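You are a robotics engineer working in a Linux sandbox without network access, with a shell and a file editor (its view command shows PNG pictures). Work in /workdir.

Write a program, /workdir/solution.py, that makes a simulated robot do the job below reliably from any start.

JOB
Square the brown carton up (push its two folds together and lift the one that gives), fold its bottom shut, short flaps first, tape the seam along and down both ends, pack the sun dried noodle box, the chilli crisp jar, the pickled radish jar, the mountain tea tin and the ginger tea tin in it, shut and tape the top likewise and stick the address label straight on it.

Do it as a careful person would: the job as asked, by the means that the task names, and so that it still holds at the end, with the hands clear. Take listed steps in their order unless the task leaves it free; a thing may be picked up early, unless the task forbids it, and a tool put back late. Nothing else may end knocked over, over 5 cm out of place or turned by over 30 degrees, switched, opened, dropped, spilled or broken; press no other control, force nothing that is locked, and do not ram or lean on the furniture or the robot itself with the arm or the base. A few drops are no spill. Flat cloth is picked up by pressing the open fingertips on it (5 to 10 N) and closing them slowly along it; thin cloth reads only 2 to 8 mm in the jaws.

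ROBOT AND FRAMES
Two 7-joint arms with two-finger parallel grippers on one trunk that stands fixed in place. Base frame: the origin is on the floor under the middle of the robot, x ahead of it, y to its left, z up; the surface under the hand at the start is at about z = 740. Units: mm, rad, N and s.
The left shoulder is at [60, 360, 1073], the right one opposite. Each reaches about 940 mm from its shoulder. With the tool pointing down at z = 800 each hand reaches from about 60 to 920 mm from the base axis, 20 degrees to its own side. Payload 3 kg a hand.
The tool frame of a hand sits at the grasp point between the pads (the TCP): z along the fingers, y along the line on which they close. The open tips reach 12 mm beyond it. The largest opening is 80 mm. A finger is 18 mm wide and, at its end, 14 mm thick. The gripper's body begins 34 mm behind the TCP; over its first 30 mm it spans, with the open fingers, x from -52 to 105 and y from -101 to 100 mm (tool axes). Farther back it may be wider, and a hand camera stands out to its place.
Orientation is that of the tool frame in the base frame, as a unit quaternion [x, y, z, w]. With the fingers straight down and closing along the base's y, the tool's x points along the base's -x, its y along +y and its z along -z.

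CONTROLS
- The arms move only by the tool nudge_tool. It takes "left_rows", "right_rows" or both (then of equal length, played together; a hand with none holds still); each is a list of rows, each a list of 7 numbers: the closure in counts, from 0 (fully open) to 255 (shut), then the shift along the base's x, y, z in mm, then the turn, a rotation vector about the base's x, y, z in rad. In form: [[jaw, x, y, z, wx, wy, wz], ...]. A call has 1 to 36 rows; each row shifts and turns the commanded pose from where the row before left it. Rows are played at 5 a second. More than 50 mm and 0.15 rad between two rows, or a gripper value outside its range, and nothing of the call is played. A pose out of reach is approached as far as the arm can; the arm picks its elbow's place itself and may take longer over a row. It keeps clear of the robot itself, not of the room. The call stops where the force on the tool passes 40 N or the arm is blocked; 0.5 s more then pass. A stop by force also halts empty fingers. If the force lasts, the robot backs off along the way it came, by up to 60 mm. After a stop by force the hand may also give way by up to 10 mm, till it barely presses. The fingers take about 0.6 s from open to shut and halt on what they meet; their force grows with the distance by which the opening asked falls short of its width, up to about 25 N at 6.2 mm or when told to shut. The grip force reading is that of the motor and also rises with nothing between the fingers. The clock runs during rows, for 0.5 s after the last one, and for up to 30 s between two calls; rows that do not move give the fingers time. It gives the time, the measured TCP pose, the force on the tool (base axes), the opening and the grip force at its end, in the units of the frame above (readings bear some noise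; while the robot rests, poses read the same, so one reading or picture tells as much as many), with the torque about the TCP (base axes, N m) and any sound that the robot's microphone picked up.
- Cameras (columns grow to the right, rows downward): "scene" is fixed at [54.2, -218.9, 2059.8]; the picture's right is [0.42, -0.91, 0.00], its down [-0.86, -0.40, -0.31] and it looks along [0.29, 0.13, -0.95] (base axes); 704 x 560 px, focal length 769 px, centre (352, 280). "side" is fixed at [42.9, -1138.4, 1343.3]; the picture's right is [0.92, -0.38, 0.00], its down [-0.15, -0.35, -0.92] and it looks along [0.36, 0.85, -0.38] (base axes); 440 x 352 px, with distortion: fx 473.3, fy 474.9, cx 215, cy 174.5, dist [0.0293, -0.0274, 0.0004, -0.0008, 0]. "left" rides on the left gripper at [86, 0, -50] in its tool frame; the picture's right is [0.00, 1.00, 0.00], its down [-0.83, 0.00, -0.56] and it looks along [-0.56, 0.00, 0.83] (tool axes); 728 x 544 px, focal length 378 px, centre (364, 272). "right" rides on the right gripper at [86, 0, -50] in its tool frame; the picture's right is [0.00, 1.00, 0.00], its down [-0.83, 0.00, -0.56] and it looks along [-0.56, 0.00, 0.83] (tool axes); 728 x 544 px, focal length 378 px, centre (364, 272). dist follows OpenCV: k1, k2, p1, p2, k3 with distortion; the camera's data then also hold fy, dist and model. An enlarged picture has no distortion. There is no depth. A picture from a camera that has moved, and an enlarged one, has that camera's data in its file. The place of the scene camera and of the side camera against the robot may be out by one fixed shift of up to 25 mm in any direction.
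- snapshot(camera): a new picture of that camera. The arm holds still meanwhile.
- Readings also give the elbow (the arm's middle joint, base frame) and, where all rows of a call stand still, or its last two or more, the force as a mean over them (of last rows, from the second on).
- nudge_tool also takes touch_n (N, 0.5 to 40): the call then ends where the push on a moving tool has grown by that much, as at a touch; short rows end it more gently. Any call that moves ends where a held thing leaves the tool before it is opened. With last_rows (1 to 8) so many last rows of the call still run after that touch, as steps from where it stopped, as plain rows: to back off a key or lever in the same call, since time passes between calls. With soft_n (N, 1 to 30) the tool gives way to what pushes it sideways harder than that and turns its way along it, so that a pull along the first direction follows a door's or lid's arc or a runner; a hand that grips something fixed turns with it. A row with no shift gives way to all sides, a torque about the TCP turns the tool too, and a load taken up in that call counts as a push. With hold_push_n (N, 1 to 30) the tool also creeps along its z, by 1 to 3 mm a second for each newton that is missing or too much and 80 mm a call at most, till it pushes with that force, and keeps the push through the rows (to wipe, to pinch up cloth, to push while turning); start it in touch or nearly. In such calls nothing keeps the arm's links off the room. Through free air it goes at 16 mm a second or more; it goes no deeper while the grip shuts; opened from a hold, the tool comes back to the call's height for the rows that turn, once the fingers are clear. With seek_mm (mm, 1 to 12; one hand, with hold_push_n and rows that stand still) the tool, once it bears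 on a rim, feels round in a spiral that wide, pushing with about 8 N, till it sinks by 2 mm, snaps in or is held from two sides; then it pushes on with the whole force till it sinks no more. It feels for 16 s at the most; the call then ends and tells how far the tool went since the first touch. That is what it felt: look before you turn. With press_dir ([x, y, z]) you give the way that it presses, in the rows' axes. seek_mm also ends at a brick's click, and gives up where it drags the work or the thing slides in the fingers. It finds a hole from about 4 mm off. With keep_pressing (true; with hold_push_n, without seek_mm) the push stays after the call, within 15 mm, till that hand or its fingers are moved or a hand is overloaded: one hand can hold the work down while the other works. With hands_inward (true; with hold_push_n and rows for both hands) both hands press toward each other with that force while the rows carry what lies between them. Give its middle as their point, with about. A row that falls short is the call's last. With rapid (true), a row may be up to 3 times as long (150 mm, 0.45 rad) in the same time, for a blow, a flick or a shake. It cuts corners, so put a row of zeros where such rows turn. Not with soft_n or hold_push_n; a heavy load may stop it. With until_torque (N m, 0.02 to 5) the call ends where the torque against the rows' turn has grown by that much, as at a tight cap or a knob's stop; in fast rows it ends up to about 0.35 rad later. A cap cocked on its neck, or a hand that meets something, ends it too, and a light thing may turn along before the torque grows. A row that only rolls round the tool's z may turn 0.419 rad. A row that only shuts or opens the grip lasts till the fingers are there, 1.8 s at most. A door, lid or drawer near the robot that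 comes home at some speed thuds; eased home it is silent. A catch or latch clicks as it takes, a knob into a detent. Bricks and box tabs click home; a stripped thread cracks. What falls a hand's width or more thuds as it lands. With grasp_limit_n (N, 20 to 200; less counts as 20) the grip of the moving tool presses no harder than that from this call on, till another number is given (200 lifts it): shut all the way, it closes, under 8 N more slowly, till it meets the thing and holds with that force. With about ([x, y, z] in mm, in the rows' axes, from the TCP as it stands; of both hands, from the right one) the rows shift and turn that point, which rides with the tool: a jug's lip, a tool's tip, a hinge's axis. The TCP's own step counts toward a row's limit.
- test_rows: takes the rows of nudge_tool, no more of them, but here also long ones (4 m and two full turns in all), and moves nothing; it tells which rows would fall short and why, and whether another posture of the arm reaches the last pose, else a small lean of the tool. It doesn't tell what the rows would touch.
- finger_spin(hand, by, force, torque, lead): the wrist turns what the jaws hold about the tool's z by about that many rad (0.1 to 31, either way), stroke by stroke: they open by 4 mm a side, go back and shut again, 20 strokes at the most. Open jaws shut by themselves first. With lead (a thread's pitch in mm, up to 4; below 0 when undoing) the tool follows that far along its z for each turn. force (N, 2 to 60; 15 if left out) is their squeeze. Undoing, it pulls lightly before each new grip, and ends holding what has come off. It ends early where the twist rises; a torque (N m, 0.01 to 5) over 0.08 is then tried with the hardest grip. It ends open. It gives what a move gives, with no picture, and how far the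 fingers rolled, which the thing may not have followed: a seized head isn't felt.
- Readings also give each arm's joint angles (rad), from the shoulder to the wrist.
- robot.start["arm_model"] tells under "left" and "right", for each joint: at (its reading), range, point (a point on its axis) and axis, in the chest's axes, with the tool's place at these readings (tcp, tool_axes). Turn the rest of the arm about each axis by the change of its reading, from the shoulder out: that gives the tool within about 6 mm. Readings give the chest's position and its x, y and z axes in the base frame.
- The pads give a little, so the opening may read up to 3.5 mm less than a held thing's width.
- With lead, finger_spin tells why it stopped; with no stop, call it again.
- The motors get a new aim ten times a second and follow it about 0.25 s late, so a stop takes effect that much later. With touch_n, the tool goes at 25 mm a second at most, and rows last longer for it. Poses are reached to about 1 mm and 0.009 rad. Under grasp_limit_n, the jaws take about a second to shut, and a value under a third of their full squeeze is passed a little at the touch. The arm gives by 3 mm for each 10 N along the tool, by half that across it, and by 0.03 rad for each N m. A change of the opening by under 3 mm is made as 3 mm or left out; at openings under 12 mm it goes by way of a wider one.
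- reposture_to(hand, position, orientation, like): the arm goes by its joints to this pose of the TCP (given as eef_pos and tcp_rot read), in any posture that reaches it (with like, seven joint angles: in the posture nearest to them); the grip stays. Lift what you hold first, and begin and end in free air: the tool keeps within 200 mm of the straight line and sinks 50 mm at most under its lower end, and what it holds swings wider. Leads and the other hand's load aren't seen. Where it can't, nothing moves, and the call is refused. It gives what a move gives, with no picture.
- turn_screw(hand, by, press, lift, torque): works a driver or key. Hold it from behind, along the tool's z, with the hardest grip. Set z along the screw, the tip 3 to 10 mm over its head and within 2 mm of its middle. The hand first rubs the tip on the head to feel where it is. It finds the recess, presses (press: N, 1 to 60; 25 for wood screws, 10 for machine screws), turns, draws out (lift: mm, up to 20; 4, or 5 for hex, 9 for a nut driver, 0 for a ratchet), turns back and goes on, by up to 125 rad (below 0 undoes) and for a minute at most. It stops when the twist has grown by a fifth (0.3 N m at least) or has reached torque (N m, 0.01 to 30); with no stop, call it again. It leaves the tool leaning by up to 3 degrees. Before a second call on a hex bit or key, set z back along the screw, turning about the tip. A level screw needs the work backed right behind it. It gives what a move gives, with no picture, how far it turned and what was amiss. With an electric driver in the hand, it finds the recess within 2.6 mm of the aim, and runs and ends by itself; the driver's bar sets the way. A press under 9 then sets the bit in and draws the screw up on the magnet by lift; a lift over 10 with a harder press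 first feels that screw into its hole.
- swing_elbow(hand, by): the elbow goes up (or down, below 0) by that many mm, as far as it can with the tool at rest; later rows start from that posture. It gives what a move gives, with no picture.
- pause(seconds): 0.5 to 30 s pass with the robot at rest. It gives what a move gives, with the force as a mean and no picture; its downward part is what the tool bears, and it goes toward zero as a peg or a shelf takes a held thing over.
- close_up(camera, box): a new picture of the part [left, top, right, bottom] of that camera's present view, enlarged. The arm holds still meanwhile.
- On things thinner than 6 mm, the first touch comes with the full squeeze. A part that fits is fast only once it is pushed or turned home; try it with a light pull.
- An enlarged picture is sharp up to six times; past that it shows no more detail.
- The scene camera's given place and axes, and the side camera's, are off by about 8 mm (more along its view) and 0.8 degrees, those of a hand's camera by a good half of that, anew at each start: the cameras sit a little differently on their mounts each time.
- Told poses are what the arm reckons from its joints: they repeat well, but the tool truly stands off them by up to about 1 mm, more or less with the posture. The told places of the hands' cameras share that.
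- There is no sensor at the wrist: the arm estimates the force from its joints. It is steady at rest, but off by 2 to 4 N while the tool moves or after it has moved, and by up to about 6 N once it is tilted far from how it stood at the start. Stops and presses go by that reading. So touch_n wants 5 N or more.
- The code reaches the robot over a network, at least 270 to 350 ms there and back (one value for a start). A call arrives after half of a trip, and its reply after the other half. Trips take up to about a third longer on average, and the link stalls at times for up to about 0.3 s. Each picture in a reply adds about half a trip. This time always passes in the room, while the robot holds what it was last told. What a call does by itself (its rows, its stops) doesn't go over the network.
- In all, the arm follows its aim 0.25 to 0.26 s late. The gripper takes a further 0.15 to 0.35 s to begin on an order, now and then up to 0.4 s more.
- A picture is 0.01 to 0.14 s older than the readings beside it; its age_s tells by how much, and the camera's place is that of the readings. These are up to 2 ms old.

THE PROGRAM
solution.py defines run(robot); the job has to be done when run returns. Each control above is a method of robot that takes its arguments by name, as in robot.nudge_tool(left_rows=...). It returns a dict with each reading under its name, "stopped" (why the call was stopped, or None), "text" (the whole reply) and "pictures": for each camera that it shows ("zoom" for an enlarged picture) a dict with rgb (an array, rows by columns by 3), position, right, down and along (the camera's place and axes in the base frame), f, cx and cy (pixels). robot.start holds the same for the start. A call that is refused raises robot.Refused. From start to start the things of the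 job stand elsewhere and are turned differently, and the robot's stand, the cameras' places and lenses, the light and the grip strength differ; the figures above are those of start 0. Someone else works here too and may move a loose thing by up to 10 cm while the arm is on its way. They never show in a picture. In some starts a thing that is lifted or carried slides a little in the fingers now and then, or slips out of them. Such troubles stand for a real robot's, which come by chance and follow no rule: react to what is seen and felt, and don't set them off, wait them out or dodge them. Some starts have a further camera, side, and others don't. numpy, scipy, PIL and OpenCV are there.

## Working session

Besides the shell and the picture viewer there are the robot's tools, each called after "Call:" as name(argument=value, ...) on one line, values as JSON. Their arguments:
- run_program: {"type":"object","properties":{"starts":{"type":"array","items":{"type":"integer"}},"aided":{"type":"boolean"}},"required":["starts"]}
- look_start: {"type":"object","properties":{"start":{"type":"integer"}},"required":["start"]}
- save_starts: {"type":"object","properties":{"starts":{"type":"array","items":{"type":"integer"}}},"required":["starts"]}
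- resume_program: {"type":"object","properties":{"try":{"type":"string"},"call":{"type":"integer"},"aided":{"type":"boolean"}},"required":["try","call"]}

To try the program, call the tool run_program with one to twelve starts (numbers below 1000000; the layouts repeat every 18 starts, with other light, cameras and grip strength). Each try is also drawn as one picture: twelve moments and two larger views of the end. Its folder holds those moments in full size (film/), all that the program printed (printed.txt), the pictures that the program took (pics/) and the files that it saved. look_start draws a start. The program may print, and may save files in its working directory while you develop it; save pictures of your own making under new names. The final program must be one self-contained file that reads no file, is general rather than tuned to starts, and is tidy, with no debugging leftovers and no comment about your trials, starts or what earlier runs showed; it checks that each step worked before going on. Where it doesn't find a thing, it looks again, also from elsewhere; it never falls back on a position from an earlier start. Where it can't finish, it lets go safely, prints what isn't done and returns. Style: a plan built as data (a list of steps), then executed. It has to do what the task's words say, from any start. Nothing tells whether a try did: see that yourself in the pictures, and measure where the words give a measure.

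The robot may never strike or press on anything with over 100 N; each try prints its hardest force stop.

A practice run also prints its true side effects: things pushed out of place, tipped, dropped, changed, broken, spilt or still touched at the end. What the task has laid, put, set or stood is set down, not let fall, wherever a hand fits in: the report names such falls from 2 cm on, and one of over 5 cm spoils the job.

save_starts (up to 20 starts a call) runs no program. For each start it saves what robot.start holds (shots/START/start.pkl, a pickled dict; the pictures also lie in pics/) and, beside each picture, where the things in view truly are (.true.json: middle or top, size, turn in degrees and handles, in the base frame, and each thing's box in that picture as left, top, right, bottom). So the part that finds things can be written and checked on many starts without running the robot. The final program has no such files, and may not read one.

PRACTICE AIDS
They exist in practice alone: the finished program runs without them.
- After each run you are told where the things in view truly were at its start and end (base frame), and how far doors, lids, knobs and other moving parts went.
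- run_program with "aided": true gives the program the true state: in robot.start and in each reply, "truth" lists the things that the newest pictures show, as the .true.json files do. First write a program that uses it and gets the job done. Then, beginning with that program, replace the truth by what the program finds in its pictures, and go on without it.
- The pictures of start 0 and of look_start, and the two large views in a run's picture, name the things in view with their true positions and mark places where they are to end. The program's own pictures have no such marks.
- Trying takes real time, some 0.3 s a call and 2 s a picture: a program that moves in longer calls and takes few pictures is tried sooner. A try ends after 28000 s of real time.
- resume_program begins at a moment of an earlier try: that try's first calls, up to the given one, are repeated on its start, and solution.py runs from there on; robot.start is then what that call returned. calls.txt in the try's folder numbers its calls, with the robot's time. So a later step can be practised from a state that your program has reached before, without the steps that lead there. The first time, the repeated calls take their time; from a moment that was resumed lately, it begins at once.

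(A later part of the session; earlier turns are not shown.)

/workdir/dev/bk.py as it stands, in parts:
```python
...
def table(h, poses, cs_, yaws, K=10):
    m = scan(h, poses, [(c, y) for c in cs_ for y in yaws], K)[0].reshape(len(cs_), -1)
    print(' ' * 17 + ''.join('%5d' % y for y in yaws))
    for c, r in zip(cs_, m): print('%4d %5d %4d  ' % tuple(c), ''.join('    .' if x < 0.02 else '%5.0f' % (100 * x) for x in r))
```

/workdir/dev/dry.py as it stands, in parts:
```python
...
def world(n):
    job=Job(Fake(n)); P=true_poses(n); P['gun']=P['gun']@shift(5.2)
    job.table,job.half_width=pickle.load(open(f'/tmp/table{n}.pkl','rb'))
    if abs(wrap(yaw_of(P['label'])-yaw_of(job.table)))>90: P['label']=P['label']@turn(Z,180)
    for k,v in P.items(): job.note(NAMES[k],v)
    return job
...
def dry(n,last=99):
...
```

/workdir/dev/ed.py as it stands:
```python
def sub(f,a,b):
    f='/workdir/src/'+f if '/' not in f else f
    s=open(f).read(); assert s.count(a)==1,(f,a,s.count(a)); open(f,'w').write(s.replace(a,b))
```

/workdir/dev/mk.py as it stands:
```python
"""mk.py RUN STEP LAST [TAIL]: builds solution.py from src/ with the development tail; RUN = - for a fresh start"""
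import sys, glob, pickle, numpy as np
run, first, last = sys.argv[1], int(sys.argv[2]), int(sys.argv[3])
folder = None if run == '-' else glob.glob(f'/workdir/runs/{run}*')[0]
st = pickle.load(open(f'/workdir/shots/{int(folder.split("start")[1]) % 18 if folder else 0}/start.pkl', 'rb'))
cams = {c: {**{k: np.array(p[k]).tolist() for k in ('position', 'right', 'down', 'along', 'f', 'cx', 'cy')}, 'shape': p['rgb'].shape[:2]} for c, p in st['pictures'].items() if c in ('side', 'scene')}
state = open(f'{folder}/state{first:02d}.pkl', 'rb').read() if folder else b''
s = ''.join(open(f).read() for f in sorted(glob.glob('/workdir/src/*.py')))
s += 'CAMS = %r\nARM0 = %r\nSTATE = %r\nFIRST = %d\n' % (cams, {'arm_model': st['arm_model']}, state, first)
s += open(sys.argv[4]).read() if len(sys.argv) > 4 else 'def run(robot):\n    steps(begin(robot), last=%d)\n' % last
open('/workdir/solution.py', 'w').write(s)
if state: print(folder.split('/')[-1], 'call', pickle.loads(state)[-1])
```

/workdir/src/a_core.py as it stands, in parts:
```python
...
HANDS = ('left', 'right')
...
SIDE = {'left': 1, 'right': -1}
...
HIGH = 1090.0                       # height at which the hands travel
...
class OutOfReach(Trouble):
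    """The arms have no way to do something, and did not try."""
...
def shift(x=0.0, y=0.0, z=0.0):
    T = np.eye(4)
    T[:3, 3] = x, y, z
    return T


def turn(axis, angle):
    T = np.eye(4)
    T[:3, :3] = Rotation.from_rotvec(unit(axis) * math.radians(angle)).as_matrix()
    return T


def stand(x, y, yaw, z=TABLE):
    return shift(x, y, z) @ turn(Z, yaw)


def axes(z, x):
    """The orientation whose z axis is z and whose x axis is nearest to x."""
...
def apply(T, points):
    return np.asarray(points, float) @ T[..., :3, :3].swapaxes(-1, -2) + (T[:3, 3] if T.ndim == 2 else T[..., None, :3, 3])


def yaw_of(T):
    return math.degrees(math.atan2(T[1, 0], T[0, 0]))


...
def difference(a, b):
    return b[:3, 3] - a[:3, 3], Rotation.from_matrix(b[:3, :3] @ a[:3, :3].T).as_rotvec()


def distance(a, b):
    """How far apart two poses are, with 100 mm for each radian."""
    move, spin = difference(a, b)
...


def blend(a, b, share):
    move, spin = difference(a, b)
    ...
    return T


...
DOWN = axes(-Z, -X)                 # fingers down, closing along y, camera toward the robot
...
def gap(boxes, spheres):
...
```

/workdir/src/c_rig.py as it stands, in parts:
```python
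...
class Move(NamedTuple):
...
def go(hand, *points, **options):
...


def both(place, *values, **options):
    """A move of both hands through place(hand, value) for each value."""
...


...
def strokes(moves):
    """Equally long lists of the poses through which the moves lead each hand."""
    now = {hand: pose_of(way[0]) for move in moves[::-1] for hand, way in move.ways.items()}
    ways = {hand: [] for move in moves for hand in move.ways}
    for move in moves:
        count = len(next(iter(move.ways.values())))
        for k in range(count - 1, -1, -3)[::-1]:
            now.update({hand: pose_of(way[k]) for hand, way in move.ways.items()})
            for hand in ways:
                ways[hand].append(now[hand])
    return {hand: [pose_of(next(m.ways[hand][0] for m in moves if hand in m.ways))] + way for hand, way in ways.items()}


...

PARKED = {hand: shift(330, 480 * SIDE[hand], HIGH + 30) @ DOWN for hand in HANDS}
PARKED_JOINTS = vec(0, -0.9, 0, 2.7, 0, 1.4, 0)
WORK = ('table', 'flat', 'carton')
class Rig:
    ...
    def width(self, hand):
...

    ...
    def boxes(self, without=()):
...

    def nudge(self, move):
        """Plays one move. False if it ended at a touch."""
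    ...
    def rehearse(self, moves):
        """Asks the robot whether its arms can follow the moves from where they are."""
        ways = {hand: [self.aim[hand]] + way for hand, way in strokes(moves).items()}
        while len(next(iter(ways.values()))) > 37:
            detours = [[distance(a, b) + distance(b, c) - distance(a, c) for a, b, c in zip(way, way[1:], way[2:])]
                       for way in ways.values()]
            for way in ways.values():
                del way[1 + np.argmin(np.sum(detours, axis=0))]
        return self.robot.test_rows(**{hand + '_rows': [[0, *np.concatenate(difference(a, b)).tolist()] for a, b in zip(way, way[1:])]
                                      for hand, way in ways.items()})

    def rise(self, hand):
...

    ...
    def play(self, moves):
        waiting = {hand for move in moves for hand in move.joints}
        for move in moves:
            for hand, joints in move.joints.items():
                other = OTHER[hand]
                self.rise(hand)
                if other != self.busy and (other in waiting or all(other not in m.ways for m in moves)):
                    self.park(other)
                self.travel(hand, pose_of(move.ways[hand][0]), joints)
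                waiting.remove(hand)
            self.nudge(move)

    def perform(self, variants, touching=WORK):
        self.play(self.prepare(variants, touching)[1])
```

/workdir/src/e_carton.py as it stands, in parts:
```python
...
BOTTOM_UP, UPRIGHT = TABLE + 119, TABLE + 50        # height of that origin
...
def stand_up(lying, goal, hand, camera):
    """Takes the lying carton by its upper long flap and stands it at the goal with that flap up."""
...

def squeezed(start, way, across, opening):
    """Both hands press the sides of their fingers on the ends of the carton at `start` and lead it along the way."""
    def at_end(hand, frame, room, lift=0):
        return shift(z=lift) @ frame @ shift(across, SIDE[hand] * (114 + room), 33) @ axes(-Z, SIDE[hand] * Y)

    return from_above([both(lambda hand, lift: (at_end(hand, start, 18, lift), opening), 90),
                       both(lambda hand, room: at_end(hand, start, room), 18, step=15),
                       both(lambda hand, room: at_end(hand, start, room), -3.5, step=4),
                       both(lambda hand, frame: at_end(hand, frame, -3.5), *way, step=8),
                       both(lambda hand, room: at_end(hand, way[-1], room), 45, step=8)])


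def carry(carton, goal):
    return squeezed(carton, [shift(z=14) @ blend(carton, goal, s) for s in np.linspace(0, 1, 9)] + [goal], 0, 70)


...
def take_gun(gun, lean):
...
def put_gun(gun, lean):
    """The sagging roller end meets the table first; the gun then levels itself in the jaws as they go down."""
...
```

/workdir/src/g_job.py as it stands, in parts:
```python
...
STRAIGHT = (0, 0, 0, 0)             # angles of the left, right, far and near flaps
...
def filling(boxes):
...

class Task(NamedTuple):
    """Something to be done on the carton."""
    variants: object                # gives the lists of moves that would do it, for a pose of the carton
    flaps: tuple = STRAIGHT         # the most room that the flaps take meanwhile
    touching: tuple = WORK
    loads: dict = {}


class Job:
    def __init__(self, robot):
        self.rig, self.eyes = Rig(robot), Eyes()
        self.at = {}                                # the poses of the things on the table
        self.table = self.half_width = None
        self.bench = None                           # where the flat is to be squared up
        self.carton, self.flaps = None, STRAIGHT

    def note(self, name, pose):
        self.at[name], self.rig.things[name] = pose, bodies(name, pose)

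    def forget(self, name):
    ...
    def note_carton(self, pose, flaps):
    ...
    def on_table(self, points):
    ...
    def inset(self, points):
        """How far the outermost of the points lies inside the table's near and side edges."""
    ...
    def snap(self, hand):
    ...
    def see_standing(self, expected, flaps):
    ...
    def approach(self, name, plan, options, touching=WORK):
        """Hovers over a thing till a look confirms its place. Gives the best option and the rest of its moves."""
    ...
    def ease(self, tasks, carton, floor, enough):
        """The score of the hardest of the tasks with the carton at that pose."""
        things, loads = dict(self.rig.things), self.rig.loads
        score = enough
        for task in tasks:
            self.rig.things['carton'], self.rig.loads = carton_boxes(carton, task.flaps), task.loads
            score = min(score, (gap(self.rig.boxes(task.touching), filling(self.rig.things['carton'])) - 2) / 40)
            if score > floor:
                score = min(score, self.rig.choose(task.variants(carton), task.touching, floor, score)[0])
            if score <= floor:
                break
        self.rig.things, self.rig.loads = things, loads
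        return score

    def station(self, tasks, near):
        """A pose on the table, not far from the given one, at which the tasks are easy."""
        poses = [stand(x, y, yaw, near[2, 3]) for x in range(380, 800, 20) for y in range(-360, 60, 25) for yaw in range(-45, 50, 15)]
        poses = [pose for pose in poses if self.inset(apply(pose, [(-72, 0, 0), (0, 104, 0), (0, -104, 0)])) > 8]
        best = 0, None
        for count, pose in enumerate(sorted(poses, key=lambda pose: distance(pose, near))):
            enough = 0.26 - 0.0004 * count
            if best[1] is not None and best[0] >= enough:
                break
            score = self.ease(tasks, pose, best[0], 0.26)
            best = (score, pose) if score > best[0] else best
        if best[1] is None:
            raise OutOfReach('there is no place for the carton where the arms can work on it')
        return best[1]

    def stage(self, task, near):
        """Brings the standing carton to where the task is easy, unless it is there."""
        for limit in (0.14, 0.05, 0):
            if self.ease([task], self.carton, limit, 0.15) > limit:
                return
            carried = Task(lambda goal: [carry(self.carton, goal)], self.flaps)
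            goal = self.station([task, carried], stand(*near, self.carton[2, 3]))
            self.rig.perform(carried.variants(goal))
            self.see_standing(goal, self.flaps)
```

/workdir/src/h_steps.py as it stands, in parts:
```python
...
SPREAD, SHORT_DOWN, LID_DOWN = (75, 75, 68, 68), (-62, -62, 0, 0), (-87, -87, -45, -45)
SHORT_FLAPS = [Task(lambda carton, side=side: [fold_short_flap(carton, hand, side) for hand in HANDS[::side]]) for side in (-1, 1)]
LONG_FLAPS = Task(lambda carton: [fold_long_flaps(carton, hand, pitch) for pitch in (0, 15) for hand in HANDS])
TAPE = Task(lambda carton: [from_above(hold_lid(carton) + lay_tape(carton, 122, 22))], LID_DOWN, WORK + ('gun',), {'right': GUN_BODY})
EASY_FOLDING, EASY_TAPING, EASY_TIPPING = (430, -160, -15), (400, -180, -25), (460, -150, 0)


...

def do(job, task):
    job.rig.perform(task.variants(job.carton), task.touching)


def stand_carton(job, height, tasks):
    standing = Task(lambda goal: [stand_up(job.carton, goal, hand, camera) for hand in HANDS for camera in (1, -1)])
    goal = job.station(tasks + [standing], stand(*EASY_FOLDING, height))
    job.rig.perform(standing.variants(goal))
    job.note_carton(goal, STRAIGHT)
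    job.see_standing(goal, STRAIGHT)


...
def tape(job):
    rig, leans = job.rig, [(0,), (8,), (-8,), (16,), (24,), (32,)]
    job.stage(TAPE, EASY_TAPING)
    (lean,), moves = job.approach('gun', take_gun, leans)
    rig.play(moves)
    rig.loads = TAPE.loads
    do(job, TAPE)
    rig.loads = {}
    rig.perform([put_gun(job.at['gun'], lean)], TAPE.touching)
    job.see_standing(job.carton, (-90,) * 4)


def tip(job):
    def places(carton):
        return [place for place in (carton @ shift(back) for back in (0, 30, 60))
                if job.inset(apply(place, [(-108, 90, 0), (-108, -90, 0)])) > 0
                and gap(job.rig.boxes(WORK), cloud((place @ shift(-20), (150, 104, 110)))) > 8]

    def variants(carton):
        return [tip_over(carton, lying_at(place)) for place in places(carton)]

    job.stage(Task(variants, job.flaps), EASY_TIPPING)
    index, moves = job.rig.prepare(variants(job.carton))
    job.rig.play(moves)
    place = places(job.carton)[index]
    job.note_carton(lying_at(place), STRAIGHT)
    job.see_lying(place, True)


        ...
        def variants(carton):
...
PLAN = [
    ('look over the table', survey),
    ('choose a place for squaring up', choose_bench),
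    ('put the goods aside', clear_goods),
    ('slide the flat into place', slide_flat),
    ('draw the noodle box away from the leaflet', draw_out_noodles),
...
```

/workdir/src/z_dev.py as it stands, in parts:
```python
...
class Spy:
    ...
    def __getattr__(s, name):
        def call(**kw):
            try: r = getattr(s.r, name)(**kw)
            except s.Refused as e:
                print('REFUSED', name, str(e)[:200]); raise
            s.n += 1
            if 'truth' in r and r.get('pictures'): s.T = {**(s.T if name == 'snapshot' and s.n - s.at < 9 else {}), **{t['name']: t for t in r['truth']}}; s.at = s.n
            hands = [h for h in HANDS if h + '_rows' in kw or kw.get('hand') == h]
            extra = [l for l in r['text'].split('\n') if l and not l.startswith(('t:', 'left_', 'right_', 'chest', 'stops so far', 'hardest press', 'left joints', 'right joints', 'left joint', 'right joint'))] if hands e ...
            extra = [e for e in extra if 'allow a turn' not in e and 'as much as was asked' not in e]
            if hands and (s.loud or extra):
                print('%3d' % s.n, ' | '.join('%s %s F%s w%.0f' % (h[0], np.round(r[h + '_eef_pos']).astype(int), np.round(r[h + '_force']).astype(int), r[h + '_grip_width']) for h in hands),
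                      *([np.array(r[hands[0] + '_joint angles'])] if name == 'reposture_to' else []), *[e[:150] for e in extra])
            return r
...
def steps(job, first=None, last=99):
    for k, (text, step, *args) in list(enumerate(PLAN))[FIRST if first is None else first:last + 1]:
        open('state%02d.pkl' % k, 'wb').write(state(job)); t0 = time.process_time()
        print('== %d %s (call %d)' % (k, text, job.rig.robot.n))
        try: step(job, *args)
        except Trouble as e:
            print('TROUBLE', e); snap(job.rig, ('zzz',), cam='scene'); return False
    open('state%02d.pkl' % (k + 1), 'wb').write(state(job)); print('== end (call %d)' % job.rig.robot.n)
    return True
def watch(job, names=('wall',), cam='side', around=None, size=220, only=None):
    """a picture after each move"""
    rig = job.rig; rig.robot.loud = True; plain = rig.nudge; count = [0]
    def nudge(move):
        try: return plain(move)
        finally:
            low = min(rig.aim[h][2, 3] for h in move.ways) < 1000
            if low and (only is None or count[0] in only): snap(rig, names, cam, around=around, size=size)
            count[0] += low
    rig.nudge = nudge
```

```bash
cd /workdir && cp -r src /tmp/src_before_joint && python3 - <<'EOF'
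exec(open('/workdir/dev/ed.py').read())
sub('c_rig.py', "shift(330, 480 * SIDE[hand], HIGH + 30) @ DOWN", "shift(310, 550 * SIDE[hand], HIGH + 80) @ DOWN")
sub('c_rig.py', '''        ways = {hand: [self.aim[hand]] + way for hand, way in strokes(moves).items()}
''', '''        ways = strokes([Move({hand: [self.aim[hand]] for hand in strokes(moves)})] + moves)
''')
sub('c_rig.py', '''        return self.robot.test_rows(**{hand + '_rows': [[0, *np.concatenate(difference(a, b)).tolist()] for a, b in zip(way, way[1:])]
                                      for hand, way in ways.items()})
''', '''        verdict = self.robot.test_rows(**{hand + '_rows': [[0, *np.concatenate(difference(a, b)).tolist()]
                                                           for a, b in zip(way, way[1:])] for hand, way in ways.items()})['text']
        if 'fall short' in verdict:
            raise OutOfReach(verdict)
''')
sub('c_rig.py', '''        for move in moves:
            for hand, joints in move.joints.items():''', '''        for k, move in enumerate(moves):
            for hand, joints in move.joints.items():''')
sub('c_rig.py', '''                waiting.remove(hand)
''', '''                waiting.remove(hand)
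                if not waiting and len(moves) > k + 2:
                    self.rehearse(moves[k:])
''')
sub('g_job.py', '''    def station(self, tasks, near):
        """A pose on the table, not far from the given one, at which the tasks are easy."""
        poses = [stand(x, y, yaw, near[2, 3]) for x in range(380, 800, 20) for y in range(-360, 60, 25) for yaw in range(-45, 50, 15)]
        poses = [pose for pose in poses if self.inset(apply(pose, [(-72, 0, 0), (0, 104, 0), (0, -104, 0)])) > 8]
        best = 0, None
        for count, pose in enumerate(sorted(poses, key=lambda pose: distance(pose, near))):
            enough = 0.26 - 0.0004 * count
            if best[1] is not None and best[0] >= enough:
                break
            score = self.ease(tasks, pose, best[0], 0.26)
            best = (score, pose) if score > best[0] else best
        if best[1] is None:
            raise OutOfReach('there is no place for the carton where the arms can work on it')
        return best[1]
''', '''    def station(self, tasks, near, later=()):
        """A pose on the table, not far from the given one, at which the tasks are easy, if possible the later ones too."""
        poses = [stand(x, y, yaw, near[2, 3]) for x in range(380, 800, 20) for y in range(-360, 60, 25)
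                 for yaw in np.arange(-45, 50, 7.5)]
        poses = [pose for pose in poses if self.inset(apply(pose, [(-72, 0, 0), (0, 104, 0), (0, -104, 0)])) > 8]
        poses.sort(key=lambda pose: distance(pose, near))
        for wanted, candidates, floor in [([*later, *tasks], poses[:200], 0.13)] * bool(later) + [(tasks, poses[::2], 0)]:
            best = floor, None
            for count, pose in enumerate(candidates):
                if best[1] is not None and best[0] >= 0.24 - 0.0006 * count:
                    break
                score = self.ease(wanted, pose, best[0], 0.24)
                best = (score, pose) if score > best[0] else best
            if best[1] is not None:
                return best[1]
        raise OutOfReach('there is no place for the carton where the arms can work on it')
''')
sub('g_job.py', '''        score = enough
        for task in tasks:
''', '''        score = enough
        if any(task in tasks and distance(pose, carton) < 20 for task, pose in self.failed):
            return -1
        for task in tasks:
''')
sub('g_job.py', '''        self.carton, self.flaps = None, STRAIGHT

''', '''        self.carton, self.flaps = None, STRAIGHT
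        self.failed = []                            # tasks that the arms could not do, with the carton's pose
        self.gun_lean = None                        # how the right hand took the gun, while it holds it

''')
sub('g_job.py', '''        for limit in (0.14, 0.05, 0):''', '''        for limit in (0.11, 0.05, 0):''')
sub('g_job.py', '''            self.rig.perform(carried.variants(goal))
            self.see_standing(goal, self.flaps)
''', '''            self.rig.perform(carried.variants(goal))
            self.note_carton(goal, self.flaps)
            self.see_standing(goal, self.flaps)

    def do(self, task):
        try:
            self.rig.perform(task.variants(self.carton), task.touching)
        except OutOfReach:
            self.failed.append((task, self.carton))
            raise

    # ------------------------------------------------------------ letting go

    def put_back_gun(self):
        self.rig.loads = {}
        self.rig.perform([put_gun(self.at['gun'], self.gun_lean)], WORK + ('gun',))
        self.gun_lean = None

    def withdraw(self):
        """Takes the hands off the work, whatever they were doing."""
        rig = self.rig
        for hand in HANDS:
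            if rig.aim[hand][2, 3] < HIGH - 60 and (hand == 'left' or self.gun_lean is None):
                rig.nudge(go(hand, (rig.aim[hand], min(80, rig.width(hand) + 12))))
                rig.nudge(go(hand, shift(*rig.aim[hand][:3, 2] * -60) @ rig.aim[hand], step=15, slack=60))
            rig.rise(hand)
        if self.gun_lean is not None:
            self.put_back_gun()
''')
sub('g_job.py', '''class Task(NamedTuple):
    """Something to be done on the carton."""
    variants: object                # gives the lists of moves that would do it, for a pose of the carton
    flaps: tuple = STRAIGHT         # the most room that the flaps take meanwhile
    touching: tuple = WORK
    loads: dict = {}
''', '''class Task(NamedTuple):
    """Something to be done on the carton."""
    variants: object                # gives the lists of moves that would do it, for a pose of the carton
    flaps: tuple = STRAIGHT         # the most room that the flaps take meanwhile
    touching: tuple = WORK
    loads: dict = {}
''')
sub('h_steps.py', '''EASY_FOLDING, EASY_TAPING, EASY_TIPPING = (430, -160, -15), (400, -180, -25), (460, -150, 0)
''', '''GRIPPING = Task(lambda carton: [carry(carton, carton)])
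EASY = {BOTTOM_UP: (425, -150, -30), UPRIGHT: (430, -220, -8)}      # x, y and yaw about which the arms work best
EASY_TIPPING = (460, -150, 0)
''')
sub('h_steps.py', '''def do(job, task):
    job.rig.perform(task.variants(job.carton), task.touching)


def stand_carton(job, height, tasks):''', '''def do(job, task):
    job.stage(task, EASY[round(job.carton[2, 3])])
    job.do(task)


def stand_carton(job, height, tasks):''')
sub('h_steps.py', '''    goal = job.station(tasks + [standing], stand(*EASY_FOLDING, height))
''', '''    goal = job.station(tasks + [standing], stand(*EASY[height], height), [TAPE, GRIPPING])
''')
sub('h_steps.py', '''    job.stage(TAPE, EASY_TAPING)
    (lean,), moves = job.approach('gun', take_gun, leans)
    rig.play(moves)
    rig.loads = TAPE.loads
    do(job, TAPE)
    rig.loads = {}
    rig.perform([put_gun(job.at['gun'], lean)], TAPE.touching)
''', '''    job.stage(TAPE, EASY[round(job.carton[2, 3])])
    (lean,), moves = job.approach('gun', take_gun, leans)
    rig.play(moves)
    rig.loads, job.gun_lean = TAPE.loads, lean
    job.do(TAPE)
    job.put_back_gun()
''')
EOF
grep -n "do(job" src/h_steps.py; cat dev/ed.py
```

```text
214:def do(job, task):
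233:        do(job, task)
238:    do(job, LONG_FLAPS)
290:    do(job, bending(0, 140, False))
291:    do(job, bending(0, 130, True))
302:    do(job, bending(max(job.flaps[:2]), -103, False, 20))
303:    do(job, bending(max(job.flaps[2:]), 0, True, 20))
def sub(f,a,b):
    f='/workdir/src/'+f if '/' not in f else f
    s=open(f).read(); assert s.count(a)==1,(f,a,s.count(a)); open(f,'w').write(s.replace(a,b))
```

```bash
cd /workdir && python3 - <<'EOF'
exec(open('/workdir/dev/ed.py').read())
sub('g_job.py', '''        if any(task in tasks and distance(pose, carton) < 20 for task, pose in self.failed):
''', '''        if any(distance(pose, carton) < 20 for pose in self.barred):
''')
sub('g_job.py', '''        self.failed = []                            # tasks that the arms could not do, with the carton's pose
''', '''        self.barred = []                            # poses of the carton at which the present step was out of reach
''')
sub('g_job.py', '''            self.failed.append((task, self.carton))
''', '''            self.barred.append(self.carton)
''')
sub('g_job.py', '''    def stage(self, task, near):
        """Brings the standing carton to where the task is easy, unless it is there."""
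        for limit in (0.11, 0.05, 0):
''', '''    def stage(self, task, near, least=0):
        """Brings the standing carton to where the task is easy, unless it scores over `least` where it is."""
        for limit in (least, least / 2, 0):
''')
sub('h_steps.py', '''    job.stage(TAPE, EASY[round(job.carton[2, 3])])
''', '''    job.stage(TAPE, EASY[round(job.carton[2, 3])], 0.11)
''')
sub('h_steps.py', "job.stage(Task(variants, job.flaps), EASY_TIPPING)", "job.stage(Task(variants, job.flaps), EASY_TIPPING, 0.08)")
open('/workdir/src/i_run.py','w').write('''

def attempt(job, text, step, *arguments):
    """Tries a step up to three times, taking the hands off the work after each failure."""
    job.barred = []
    for _ in range(3):
        try:
            step(job, *arguments)
            return True
        except (Trouble, job.rig.robot.Refused) as trouble:
            print('could not %s: %s' % (text, trouble))
        try:
            job.withdraw()
        except (Trouble, job.rig.robot.Refused) as trouble:
            print('could not take the hands away: %s' % trouble)
    return False


def run(robot):
    job = Job(robot)
    for done, entry in enumerate(PLAN):
        if not attempt(job, *entry):
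            print('not done: ' + '; '.join(text for text, *_ in PLAN[done:]))
            return
''')
sub('z_dev.py', '''        try: step(job, *args)
        except Trouble as e:
            print('TROUBLE', e); snap(job.rig, ('zzz',), cam='scene'); return False
''', '''        if not attempt(job, text, step, *args): return False
        if time.process_time() - t0 > 60: print('   cpu %.0f' % (time.process_time() - t0))
''')
sub('z_dev.py', '''def watch(job,''', '''_withdraw = Job.withdraw
def shot(job, names=('zzz',)):
    cam = 'side' if 'side' in job.rig.robot.start.get('pictures', {'side': 0}) else 'scene'
    around = None if job.carton is None else job.carton[:3, 3]
    try: snap(job.rig, names, cam, around=around, size=330)
    except job.rig.robot.Refused: snap(job.rig, names, 'scene', around=around, size=330)
def withdraw(job):
    print('   at', {h[0]: (job.rig.pose(h)[:3, 3].round().tolist(), job.rig.width(h)) for h in HANDS}); shot(job); _withdraw(job)
Job.withdraw = withdraw
def watch(job,''')
sub('z_dev.py', '''            hands = [h for h in HANDS if h + '_rows' in kw or kw.get('hand') == h]
''', '''            hands = [h for h in HANDS if h + '_rows' in kw or kw.get('hand') == h] if name != 'test_rows' else []
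''')
EOF
cat > /tmp/d.sh <<'EOF'
cd /workdir; OMP_NUM_THREADS=1 timeout 560 python3 dev/dry.py 99 "$@" 2>&1 | cut -c1-900
EOF
bash /tmp/d.sh 11 3
```

```text
right [-0.01, -0.26, -0.28, -0.35] err 2 at 10/14 [ 463.8 -391.3  901.8] limit j4 0.24 at 5 j4min 2.56 j6 0.06 {'trunk': (44, 198), 'carton': (2, -55)}
11: choose_ [170.0, 25.0] (17s)|clear_g 0.41 0.48 0.39|slide_f 0.60|draw_ou 0.53|clear_g 0.28|square 0.17 @432,-92,0|stand_b 0.47 @440,-160,-22 (41s)|fold_sh 0.62 0.62 @440,-160,-22|fold_lo 0.27 @440,-160,-22|tape FAIL ['0.10', '@420,-235,-15', '0.05', '0.13', '-0.01'] the arms cannot reach their work
3: choose_ [155.0, 40.0]|clear_g 0.60 0.44 0.33 0.43 (10s)|slide_f 0.48|draw_ou 0.32|clear_g 0.28|square 0.16 @465,-128,0|stand_b 0.51 @440,-160,-22 (50s)|fold_sh 0.62 0.62 @440,-160,-22|fold_lo 0.27 @440,-160,-22|tape 0.16 @420,-210,0 0.19 0.13 0.19 @420,-210,0 (38s)|tip 0.23 @460,-160,15 0.31 @460,-160,15|stand_u 0.25 @440,-210,0 (18s)|spread_ 0.28 0.20 @440,-210,0|pack 0.30|pack 0.38|pack 0.26|pack 0.47|pack 0.41|fold_sh @440,-210,0 0.24 0.49 @440,-210,0|fold_lo 0.26 @440,-210,0|tape 0.36 0.19 0.35 @440,-210,0
```

```bash
cd /workdir && cat > dev/scan2.py <<'EOF'
import sys; A=sys.argv[:]; sys.argv=['x']; __name__='x'
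exec(open('/workdir/dev/dry.py').read())
n=int(A[1]); job=world(n); rig=job.rig
for k,(text,step,*args) in enumerate(PLAN[1:7],1): (_draw if step is draw_out_noodles else step)(job,*args)
print({k:(v[:2,3].round().tolist(),round(yaw_of(v))) for k,v in job.at.items()})
standing = Task(lambda goal: [stand_up(job.carton, goal, hand, camera) for hand in HANDS for camera in (1, -1)])
gun=Task(lambda c:[take_gun(job.at['gun'],l) for l in (0,8,-8,16)],LID_DOWN,('table','gun'))
for x,y,yaw in [(420,-135,-30),(420,-160,-30),(400,-160,-30),(400,-135,-30),(440,-135,-37.5),(440,-160,-37.5),(420,-135,-37.5),(420,-185,-22.5),(420,-210,-15),(420,-210,0),(420,-235,-7.5)]:
    c=stand(x,y,yaw,BOTTOM_UP); t0=time.time()
    print(x,y,yaw,[round(job.ease([t],c,-1,0.3),2) for t in [TAPE,GRIPPING,LONG_FLAPS,*SHORT_FLAPS,standing,gun]],round(time.time()-t0))
EOF
export OMP_NUM_THREADS=1; (python3 dev/scan2.py 11 > /tmp/a.txt &  python3 dev/scan2.py 3 > /tmp/b.txt; wait); cat /tmp/a.txt /tmp/b.txt; python3 - <<'EOF'
import sys; sys.argv=['x']; __name__='x'
exec(open('/workdir/dev/dry.py').read())
for n in range(18):
    j=world(n); g=j.at['gun']; print(n, g[:2,3].round(), round(yaw_of(g)), 'table frame', j.on_table(g[:3,3])[:2].round(), 'label', j.at['label'][:2,3].round(), round(yaw_of(j.at['label'])), 'tbl', j.table[:2,3].round(), round(yaw_of(j.table)))
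EOF
```

```text
{'chilli jar': ([311.0, 208.0], -33), 'mountain tin': ([485.0, 218.0], 0), 'ginger tin': ([535.0, 168.0], 0), 'gun': ([535.0, -355.0], 7), 'leaflet': ([678.0, -150.0], 0), 'noodle box': ([385.0, 168.0], 90), 'radish jar': ([295.0, 118.0], -180), 'label': ([625.0, 143.0], 4)}
420 -135 -30 [np.float64(0.15), np.float64(0.02), np.float64(0.23), 0.3, 0.3, 0.3, np.float64(-1.64)] 1
420 -160 -30 [np.float64(0.15), np.float64(0.0), np.float64(0.2), 0.3, 0.3, 0.3, np.float64(-1.64)] 1
400 -160 -30 [np.float64(0.29), np.float64(-0.4), np.float64(0.15), 0.3, 0.3, 0.3, np.float64(-1.64)] 1
400 -135 -30 [np.float64(0.29), np.float64(-0.45), np.float64(0.18), 0.3, 0.3, 0.3, np.float64(-1.64)] 1
440 -135 -37.5 [np.float64(0.01), np.float64(0.04), np.float64(0.19), 0.3, 0.3, 0.3, np.float64(-1.64)] 1
440 -160 -37.5 [np.float64(0.01), np.float64(0.02), np.float64(0.11), 0.3, 0.3, 0.3, np.float64(-1.64)] 1
420 -135 -37.5 [np.float64(0.08), np.float64(-0.42), np.float64(0.22), 0.3, 0.3, 0.3, np.float64(-1.64)] 1
420 -185 -22.5 [np.float64(0.16), np.float64(0.05), np.float64(0.2), 0.3, 0.3, 0.3, np.float64(-1.64)] 1
420 -210 -15 [np.float64(0.1), np.float64(0.11), np.float64(0.2), 0.3, 0.3, 0.3, np.float64(-1.64)] 1
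420 -210 0 [np.float64(0.13), np.float64(0.15), np.float64(0.15), np.float64(0.15), np.float64(0.15), np.float64(0.15), np.float64(-1.64)] 1
420 -235 -7.5 [np.float64(0.14), np.float64(0.09), np.float64(0.09), np.float64(0.09), np.float64(0.09), np.float64(0.09), np.float64(-1.64)] 1
{'chilli jar': ([373.0, 167.0], -120), 'mountain tin': ([543.0, 158.0], -180), 'ginger tin': ([413.0, 117.0], 0), 'gun': ([564.0, -405.0], -2), 'leaflet': ([728.0, -200.0], 0), 'noodle box': ([525.0, -504.0], 0), 'radish jar': ([343.0, 107.0], -90), 'label': ([638.0, 90.0], 3)}
420 -135 -30 [np.float64(0.22), np.float64(0.02), np.float64(0.23), 0.3, 0.3, 0.3, np.float64(-1.64)] 1
420 -160 -30 [np.float64(0.23), np.float64(0.0), np.float64(0.2), 0.3, 0.3, 0.3, np.float64(-1.64)] 1
400 -160 -30 [np.float64(0.3), np.float64(-0.39), np.float64(0.15), 0.3, 0.3, 0.3, np.float64(-1.64)] 1
400 -135 -30 [np.float64(0.29), np.float64(-0.45), np.float64(0.18), 0.3, 0.3, 0.3, np.float64(-1.64)] 1
440 -135 -37.5 [np.float64(0.22), np.float64(0.04), np.float64(0.2), 0.3, 0.3, 0.3, np.float64(-1.64)] 1
440 -160 -37.5 [np.float64(0.21), np.float64(0.02), np.float64(0.18), 0.3, 0.3, 0.3, np.float64(-1.64)] 1
420 -135 -37.5 [0.3, np.float64(-0.42), np.float64(0.22), 0.3, 0.3, 0.3, np.float64(-1.64)] 1
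420 -185 -22.5 [np.float64(0.11), np.float64(0.05), np.float64(0.2), 0.3, 0.3, 0.3, np.float64(-1.64)] 1
420 -210 -15 [np.float64(0.11), np.float64(0.11), np.float64(0.2), 0.3, 0.3, 0.3, np.float64(-1.64)] 1
420 -210 0 [np.float64(0.13), np.float64(0.23), np.float64(0.29), 0.3, 0.3, 0.3, np.float64(-1.64)] 1
420 -235 -7.5 [np.float64(0.14), np.float64(0.17), np.float64(0.21), np.float64(0.23), 0.3, 0.3, np.float64(-1.64)] 1
0 [ 472. -403.] -3 table frame [ 211. -232.] label [592.  90.] 12 tbl [ 261. -171.] 0
1 [ 630. -475.] 0 table frame [ 271. -253.] label [673.  48.] 0 tbl [ 359. -222.] 0
2 [ 523. -535.] -3 table frame [ 263. -265.] label [578.  -2.] -3 tbl [ 260. -270.] 0
3 [ 564. -405.] -2 table frame [ 252. -237.] label [638.  90.] 3 tbl [ 311. -169.] 0
4 [ 485. -436.] -3 table frame [ 225. -267.] label [636.  86.] 0 tbl [ 259. -169.] 0
5 [ 440. -353.] 4 table frame [ 230. -233.] label [541. 139.] 0 tbl [ 210. -120.] 0
6 [ 504. -416.] 8 table frame [ 241. -248.] label [619. 108.] -2 tbl [ 261. -169.] 0
7 [ 534. -383.] 4 table frame [ 223. -262.] label [612. 131.] -2 tbl [ 310. -121.] 0
8 [ 558. -400.] -2 table frame [ 248. -231.] label [625. 102.] -3 tbl [ 310. -170.] 0
9 [ 587. -426.] -8 table frame [ 276. -255.] label [625. 107.] 3 tbl [ 310. -172.] 0
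10 [ 513. -431.] -1 table frame [ 252. -261.] label [604. 124.] -1 tbl [ 260. -170.] 0
11 [ 535. -355.] 7 table frame [ 273. -237.] label [625. 143.] 4 tbl [ 262. -118.] 0
12 [ 559. -374.] 2 table frame [ 248. -255.] label [659. 151.] 5 tbl [ 311. -120.] 0
13 [ 525. -402.] 13 table frame [ 264. -235.] label [608. 106.] 3 tbl [ 260. -168.] 0
14 [ 551. -422.] -4 table frame [ 239. -253.] label [652. 106.] 0 tbl [ 311. -170.] 0
15 [ 958. -279.] 45 table frame [ 269. -255.] label [619. 121.] 45 tbl [ 587. -290.] 45
16 [1015. -257.] 42 table frame [ 274. -231.] label [701. 115.] 47 tbl [ 659. -288.] 45
17 [ 624. -503.] 2 table frame [ 263. -232.] label [712.   4.] 8 tbl [ 361. -271.] 0
```

```bash
cd /workdir && python3 - <<'EOF'
exec(open('/workdir/dev/ed.py').read())
sub('g_job.py', "gap(self.rig.boxes(task.touching), filling(self.rig.things['carton']))", "gap(self.rig.boxes(task.touching + WORK), filling(self.rig.things['carton']))")
sub('e_carton.py', '''def squeezed(start, way, across, opening):''', '''def squeezed(start, way, across, opening, lean=0):''')
sub('e_carton.py', '''SIDE[hand] * (114 + room), 33) @ axes(-Z, SIDE[hand] * Y)''', '''SIDE[hand] * (114 + room), 33) @ turn(Y, lean) @ axes(-Z, SIDE[hand] * Y)''')
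sub('e_carton.py', '''both(lambda hand, room: at_end(hand, way[-1], room), 45, step=8)])


def carry(carton, goal):
    return squeezed(carton, [shift(z=14) @ blend(carton, goal, s) for s in np.linspace(0, 1, 9)] + [goal], 0, 70)
''', '''both(lambda hand, room: at_end(hand, way[-1], room), 18 if opening else 45, step=8)])


def carries(carton, goal):
    way = [shift(z=14) @ blend(carton, goal, s) for s in np.linspace(0, 1, 9)] + [goal]
    return [squeezed(carton, way, across, opening, lean) for across, opening, lean in ((0, 70, 0), (25, 50, 9))]
''')
sub('g_job.py', "Task(lambda goal: [carry(self.carton, goal)], self.flaps)", "Task(lambda goal: carries(self.carton, goal), self.flaps)")
sub('h_steps.py', "Task(lambda carton: [carry(carton, carton)])", "Task(lambda carton: carries(carton, carton))")
EOF
sed -i 's/print(x,y,yaw,\[round(job.ease(\[t\],c,-1,0.3),2)/print(x,y,yaw,[round(float(job.ease([t],c,-1,0.3)),2)/' dev/scan2.py
export OMP_NUM_THREADS=1; (python3 dev/scan2.py 11 > /tmp/a.txt &  python3 dev/scan2.py 3 > /tmp/b.txt; wait); tail -n +2 /tmp/a.txt /tmp/b.txt
```

```text
==> /tmp/a.txt <==
420 -135 -30 [0.15, 0.21, 0.23, 0.3, 0.3, 0.3, 0.3] 1
420 -160 -30 [0.15, 0.2, 0.2, 0.3, 0.3, 0.3, 0.3] 1
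400 -160 -30 [0.29, 0.14, 0.15, 0.3, 0.3, 0.3, 0.3] 1
400 -135 -30 [0.29, 0.15, 0.18, 0.3, 0.3, 0.3, 0.3] 1
440 -135 -37.5 [0.01, 0.22, 0.19, 0.3, 0.3, 0.3, 0.3] 2
440 -160 -37.5 [0.01, 0.21, 0.11, 0.3, 0.3, 0.3, 0.3] 1
420 -135 -37.5 [0.08, 0.16, 0.22, 0.3, 0.3, 0.3, 0.3] 1
420 -185 -22.5 [0.16, 0.25, 0.2, 0.3, 0.3, 0.3, -0.26] 2
420 -210 -15 [0.1, 0.3, 0.2, 0.3, 0.3, 0.3, -0.77] 2
420 -210 0 [0.13, 0.15, 0.15, 0.15, 0.15, 0.15, -0.58] 1
420 -235 -7.5 [0.14, 0.09, 0.09, 0.09, 0.09, 0.09, -1.0] 1

==> /tmp/b.txt <==
420 -135 -30 [0.22, 0.21, 0.23, 0.3, 0.3, 0.3, 0.19] 1
420 -160 -30 [0.23, 0.2, 0.2, 0.3, 0.3, 0.3, 0.19] 1
400 -160 -30 [0.3, 0.14, 0.15, 0.3, 0.3, 0.3, 0.19] 1
400 -135 -30 [0.29, 0.15, 0.18, 0.3, 0.3, 0.3, 0.19] 1
440 -135 -37.5 [0.22, 0.22, 0.2, 0.3, 0.3, 0.3, 0.19] 2
440 -160 -37.5 [0.21, 0.21, 0.18, 0.3, 0.3, 0.3, 0.19] 1
420 -135 -37.5 [0.3, 0.16, 0.22, 0.3, 0.3, 0.3, 0.19] 1
420 -185 -22.5 [0.11, 0.25, 0.2, 0.3, 0.3, 0.3, 0.19] 2
420 -210 -15 [0.11, 0.3, 0.2, 0.3, 0.3, 0.3, 0.19] 2
420 -210 0 [0.13, 0.3, 0.29, 0.3, 0.3, 0.3, 0.19] 2
420 -235 -7.5 [0.14, 0.3, 0.21, 0.23, 0.3, 0.3, -0.1] 2
```

```bash
cd /workdir && python3 - <<'EOF'
exec(open('/workdir/dev/ed.py').read())
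sub('g_job.py', '''    def stage(self, task, near, least=0):
        """Brings the standing carton to where the task is easy, unless it scores over `least` where it is."""
        for limit in (least, least / 2, 0):
            if self.ease([task], self.carton, limit, 0.15) > limit:
''', '''    def stage(self, tasks, near, least=0):
        """Brings the standing carton to where the tasks are easy, unless they score over `least` where it is."""
        for limit in (least, least / 2, 0):
            if self.ease(tasks, self.carton, limit, 0.15) > limit:
''')
sub('g_job.py', "self.station([task, carried], stand(*near, self.carton[2, 3]))", "self.station(tasks + [carried], stand(*near, self.carton[2, 3]))")
sub('h_steps.py', "job.stage(task, EASY[round(job.carton[2, 3])])", "job.stage([task], EASY[round(job.carton[2, 3])])")
sub('h_steps.py', "job.stage(Task(variants, job.flaps), EASY_TIPPING, 0.08)", "job.stage([Task(variants, job.flaps)], EASY_TIPPING, 0.08)")
sub('h_steps.py', "[TAPE, GRIPPING])", "taping(job) + [GRIPPING])")
sub('h_steps.py', '''    rig, leans = job.rig, [(0,), (8,), (-8,), (16,), (24,), (32,)]
    job.stage(TAPE, EASY[round(job.carton[2, 3])], 0.11)
    (lean,), moves = job.approach('gun', take_gun, leans)
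''', '''    rig = job.rig
    job.stage(taping(job), EASY_TAPING, 0.12)
    (lean,), moves = job.approach('gun', take_gun, [(lean,) for lean in LEANS], ('table',))
''')
sub('h_steps.py', '''def do(job, task):''', '''def taping(job):
    return [Task(lambda carton: [take_gun(job.at['gun'], lean) for lean in LEANS], LID_DOWN, ('table', 'gun')), TAPE]


def do(job, task):''')
sub('h_steps.py', '''EASY_TIPPING = (460, -150, 0)
''', '''EASY_TAPING, EASY_TIPPING = (410, -150, -30), (460, -150, 0)
LEANS = (0, 8, -8, 16, 24, 32)                      # of the hand that takes the gun
''')
sub('h_steps.py', "(425, -150, -30), UPRIGHT", "(415, -150, -30), UPRIGHT")
EOF
bash /tmp/d.sh 11 3
```

```text
11: choose_ [170.0, 25.0] (17s)|clear_g 0.41 0.48 0.39|slide_f 0.60|draw_ou 0.53|clear_g 0.28|square 0.17 @432,-92,0|stand_b 0.47 @400,-135,-22 (19s)|fold_sh 0.62 0.62 @400,-135,-22|fold_lo 0.20 @400,-135,-22|tape 0.43 0.21 0.43 @400,-135,-22|tip 0.21 @440,-135,7 0.19 @440,-135,7|stand_u 0.58 @400,-160,0 (15s)|spread_ 0.16 0.23 @400,-160,0|pack 0.30|pack 0.32|pack 0.14|pack 0.39|pack 0.48|fold_sh @400,-160,0 0.15 0.39 @400,-160,0|fold_lo 0.22 @400,-160,0|tape 0.46 0.16 0.47 @400,-160,0
3: choose_ [155.0, 40.0]|clear_g 0.60 0.44 0.33 0.43 (10s)|slide_f 0.48|draw_ou 0.32|clear_g 0.28|square 0.16 @465,-128,0|stand_b 0.49 @420,-160,-30 (12s)|fold_sh 0.62 0.62 @420,-160,-30|fold_lo 0.20 @420,-160,-30|tape 0.19 0.23 0.19 @420,-160,-30|tip 0.20 @440,-160,7 0.20 @469,-156,7|stand_u 0.53 @440,-210,0 (26s)|spread_ 0.28 0.20 @440,-210,0|pack 0.30|pack 0.38|pack 0.26|pack 0.47|pack 0.41|fold_sh @440,-210,0 0.24 0.49 @440,-210,0|fold_lo 0.26 @440,-210,0|tape 0.33 0.19 0.55 @440,-210,0
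```

```bash
cd /workdir && python3 - <<'EOF'
exec(open('/workdir/dev/ed.py').read())
sub('z_dev.py', '''        if time.process_time() - t0 > 60:''', '''        if k > 9 and step is not pack or k == 18: shot(job)
        if time.process_time() - t0 > 60:''')
EOF
python3 dev/mk.py - 0 21 && (OMP_NUM_THREADS=1 nohup python3 dev/dry.py 99 0 1 2 4 5 6 7 8 9 10 12 13 14 17 > /tmp/dry_all.txt 2>&1 &)
```

```text
(no output)
```

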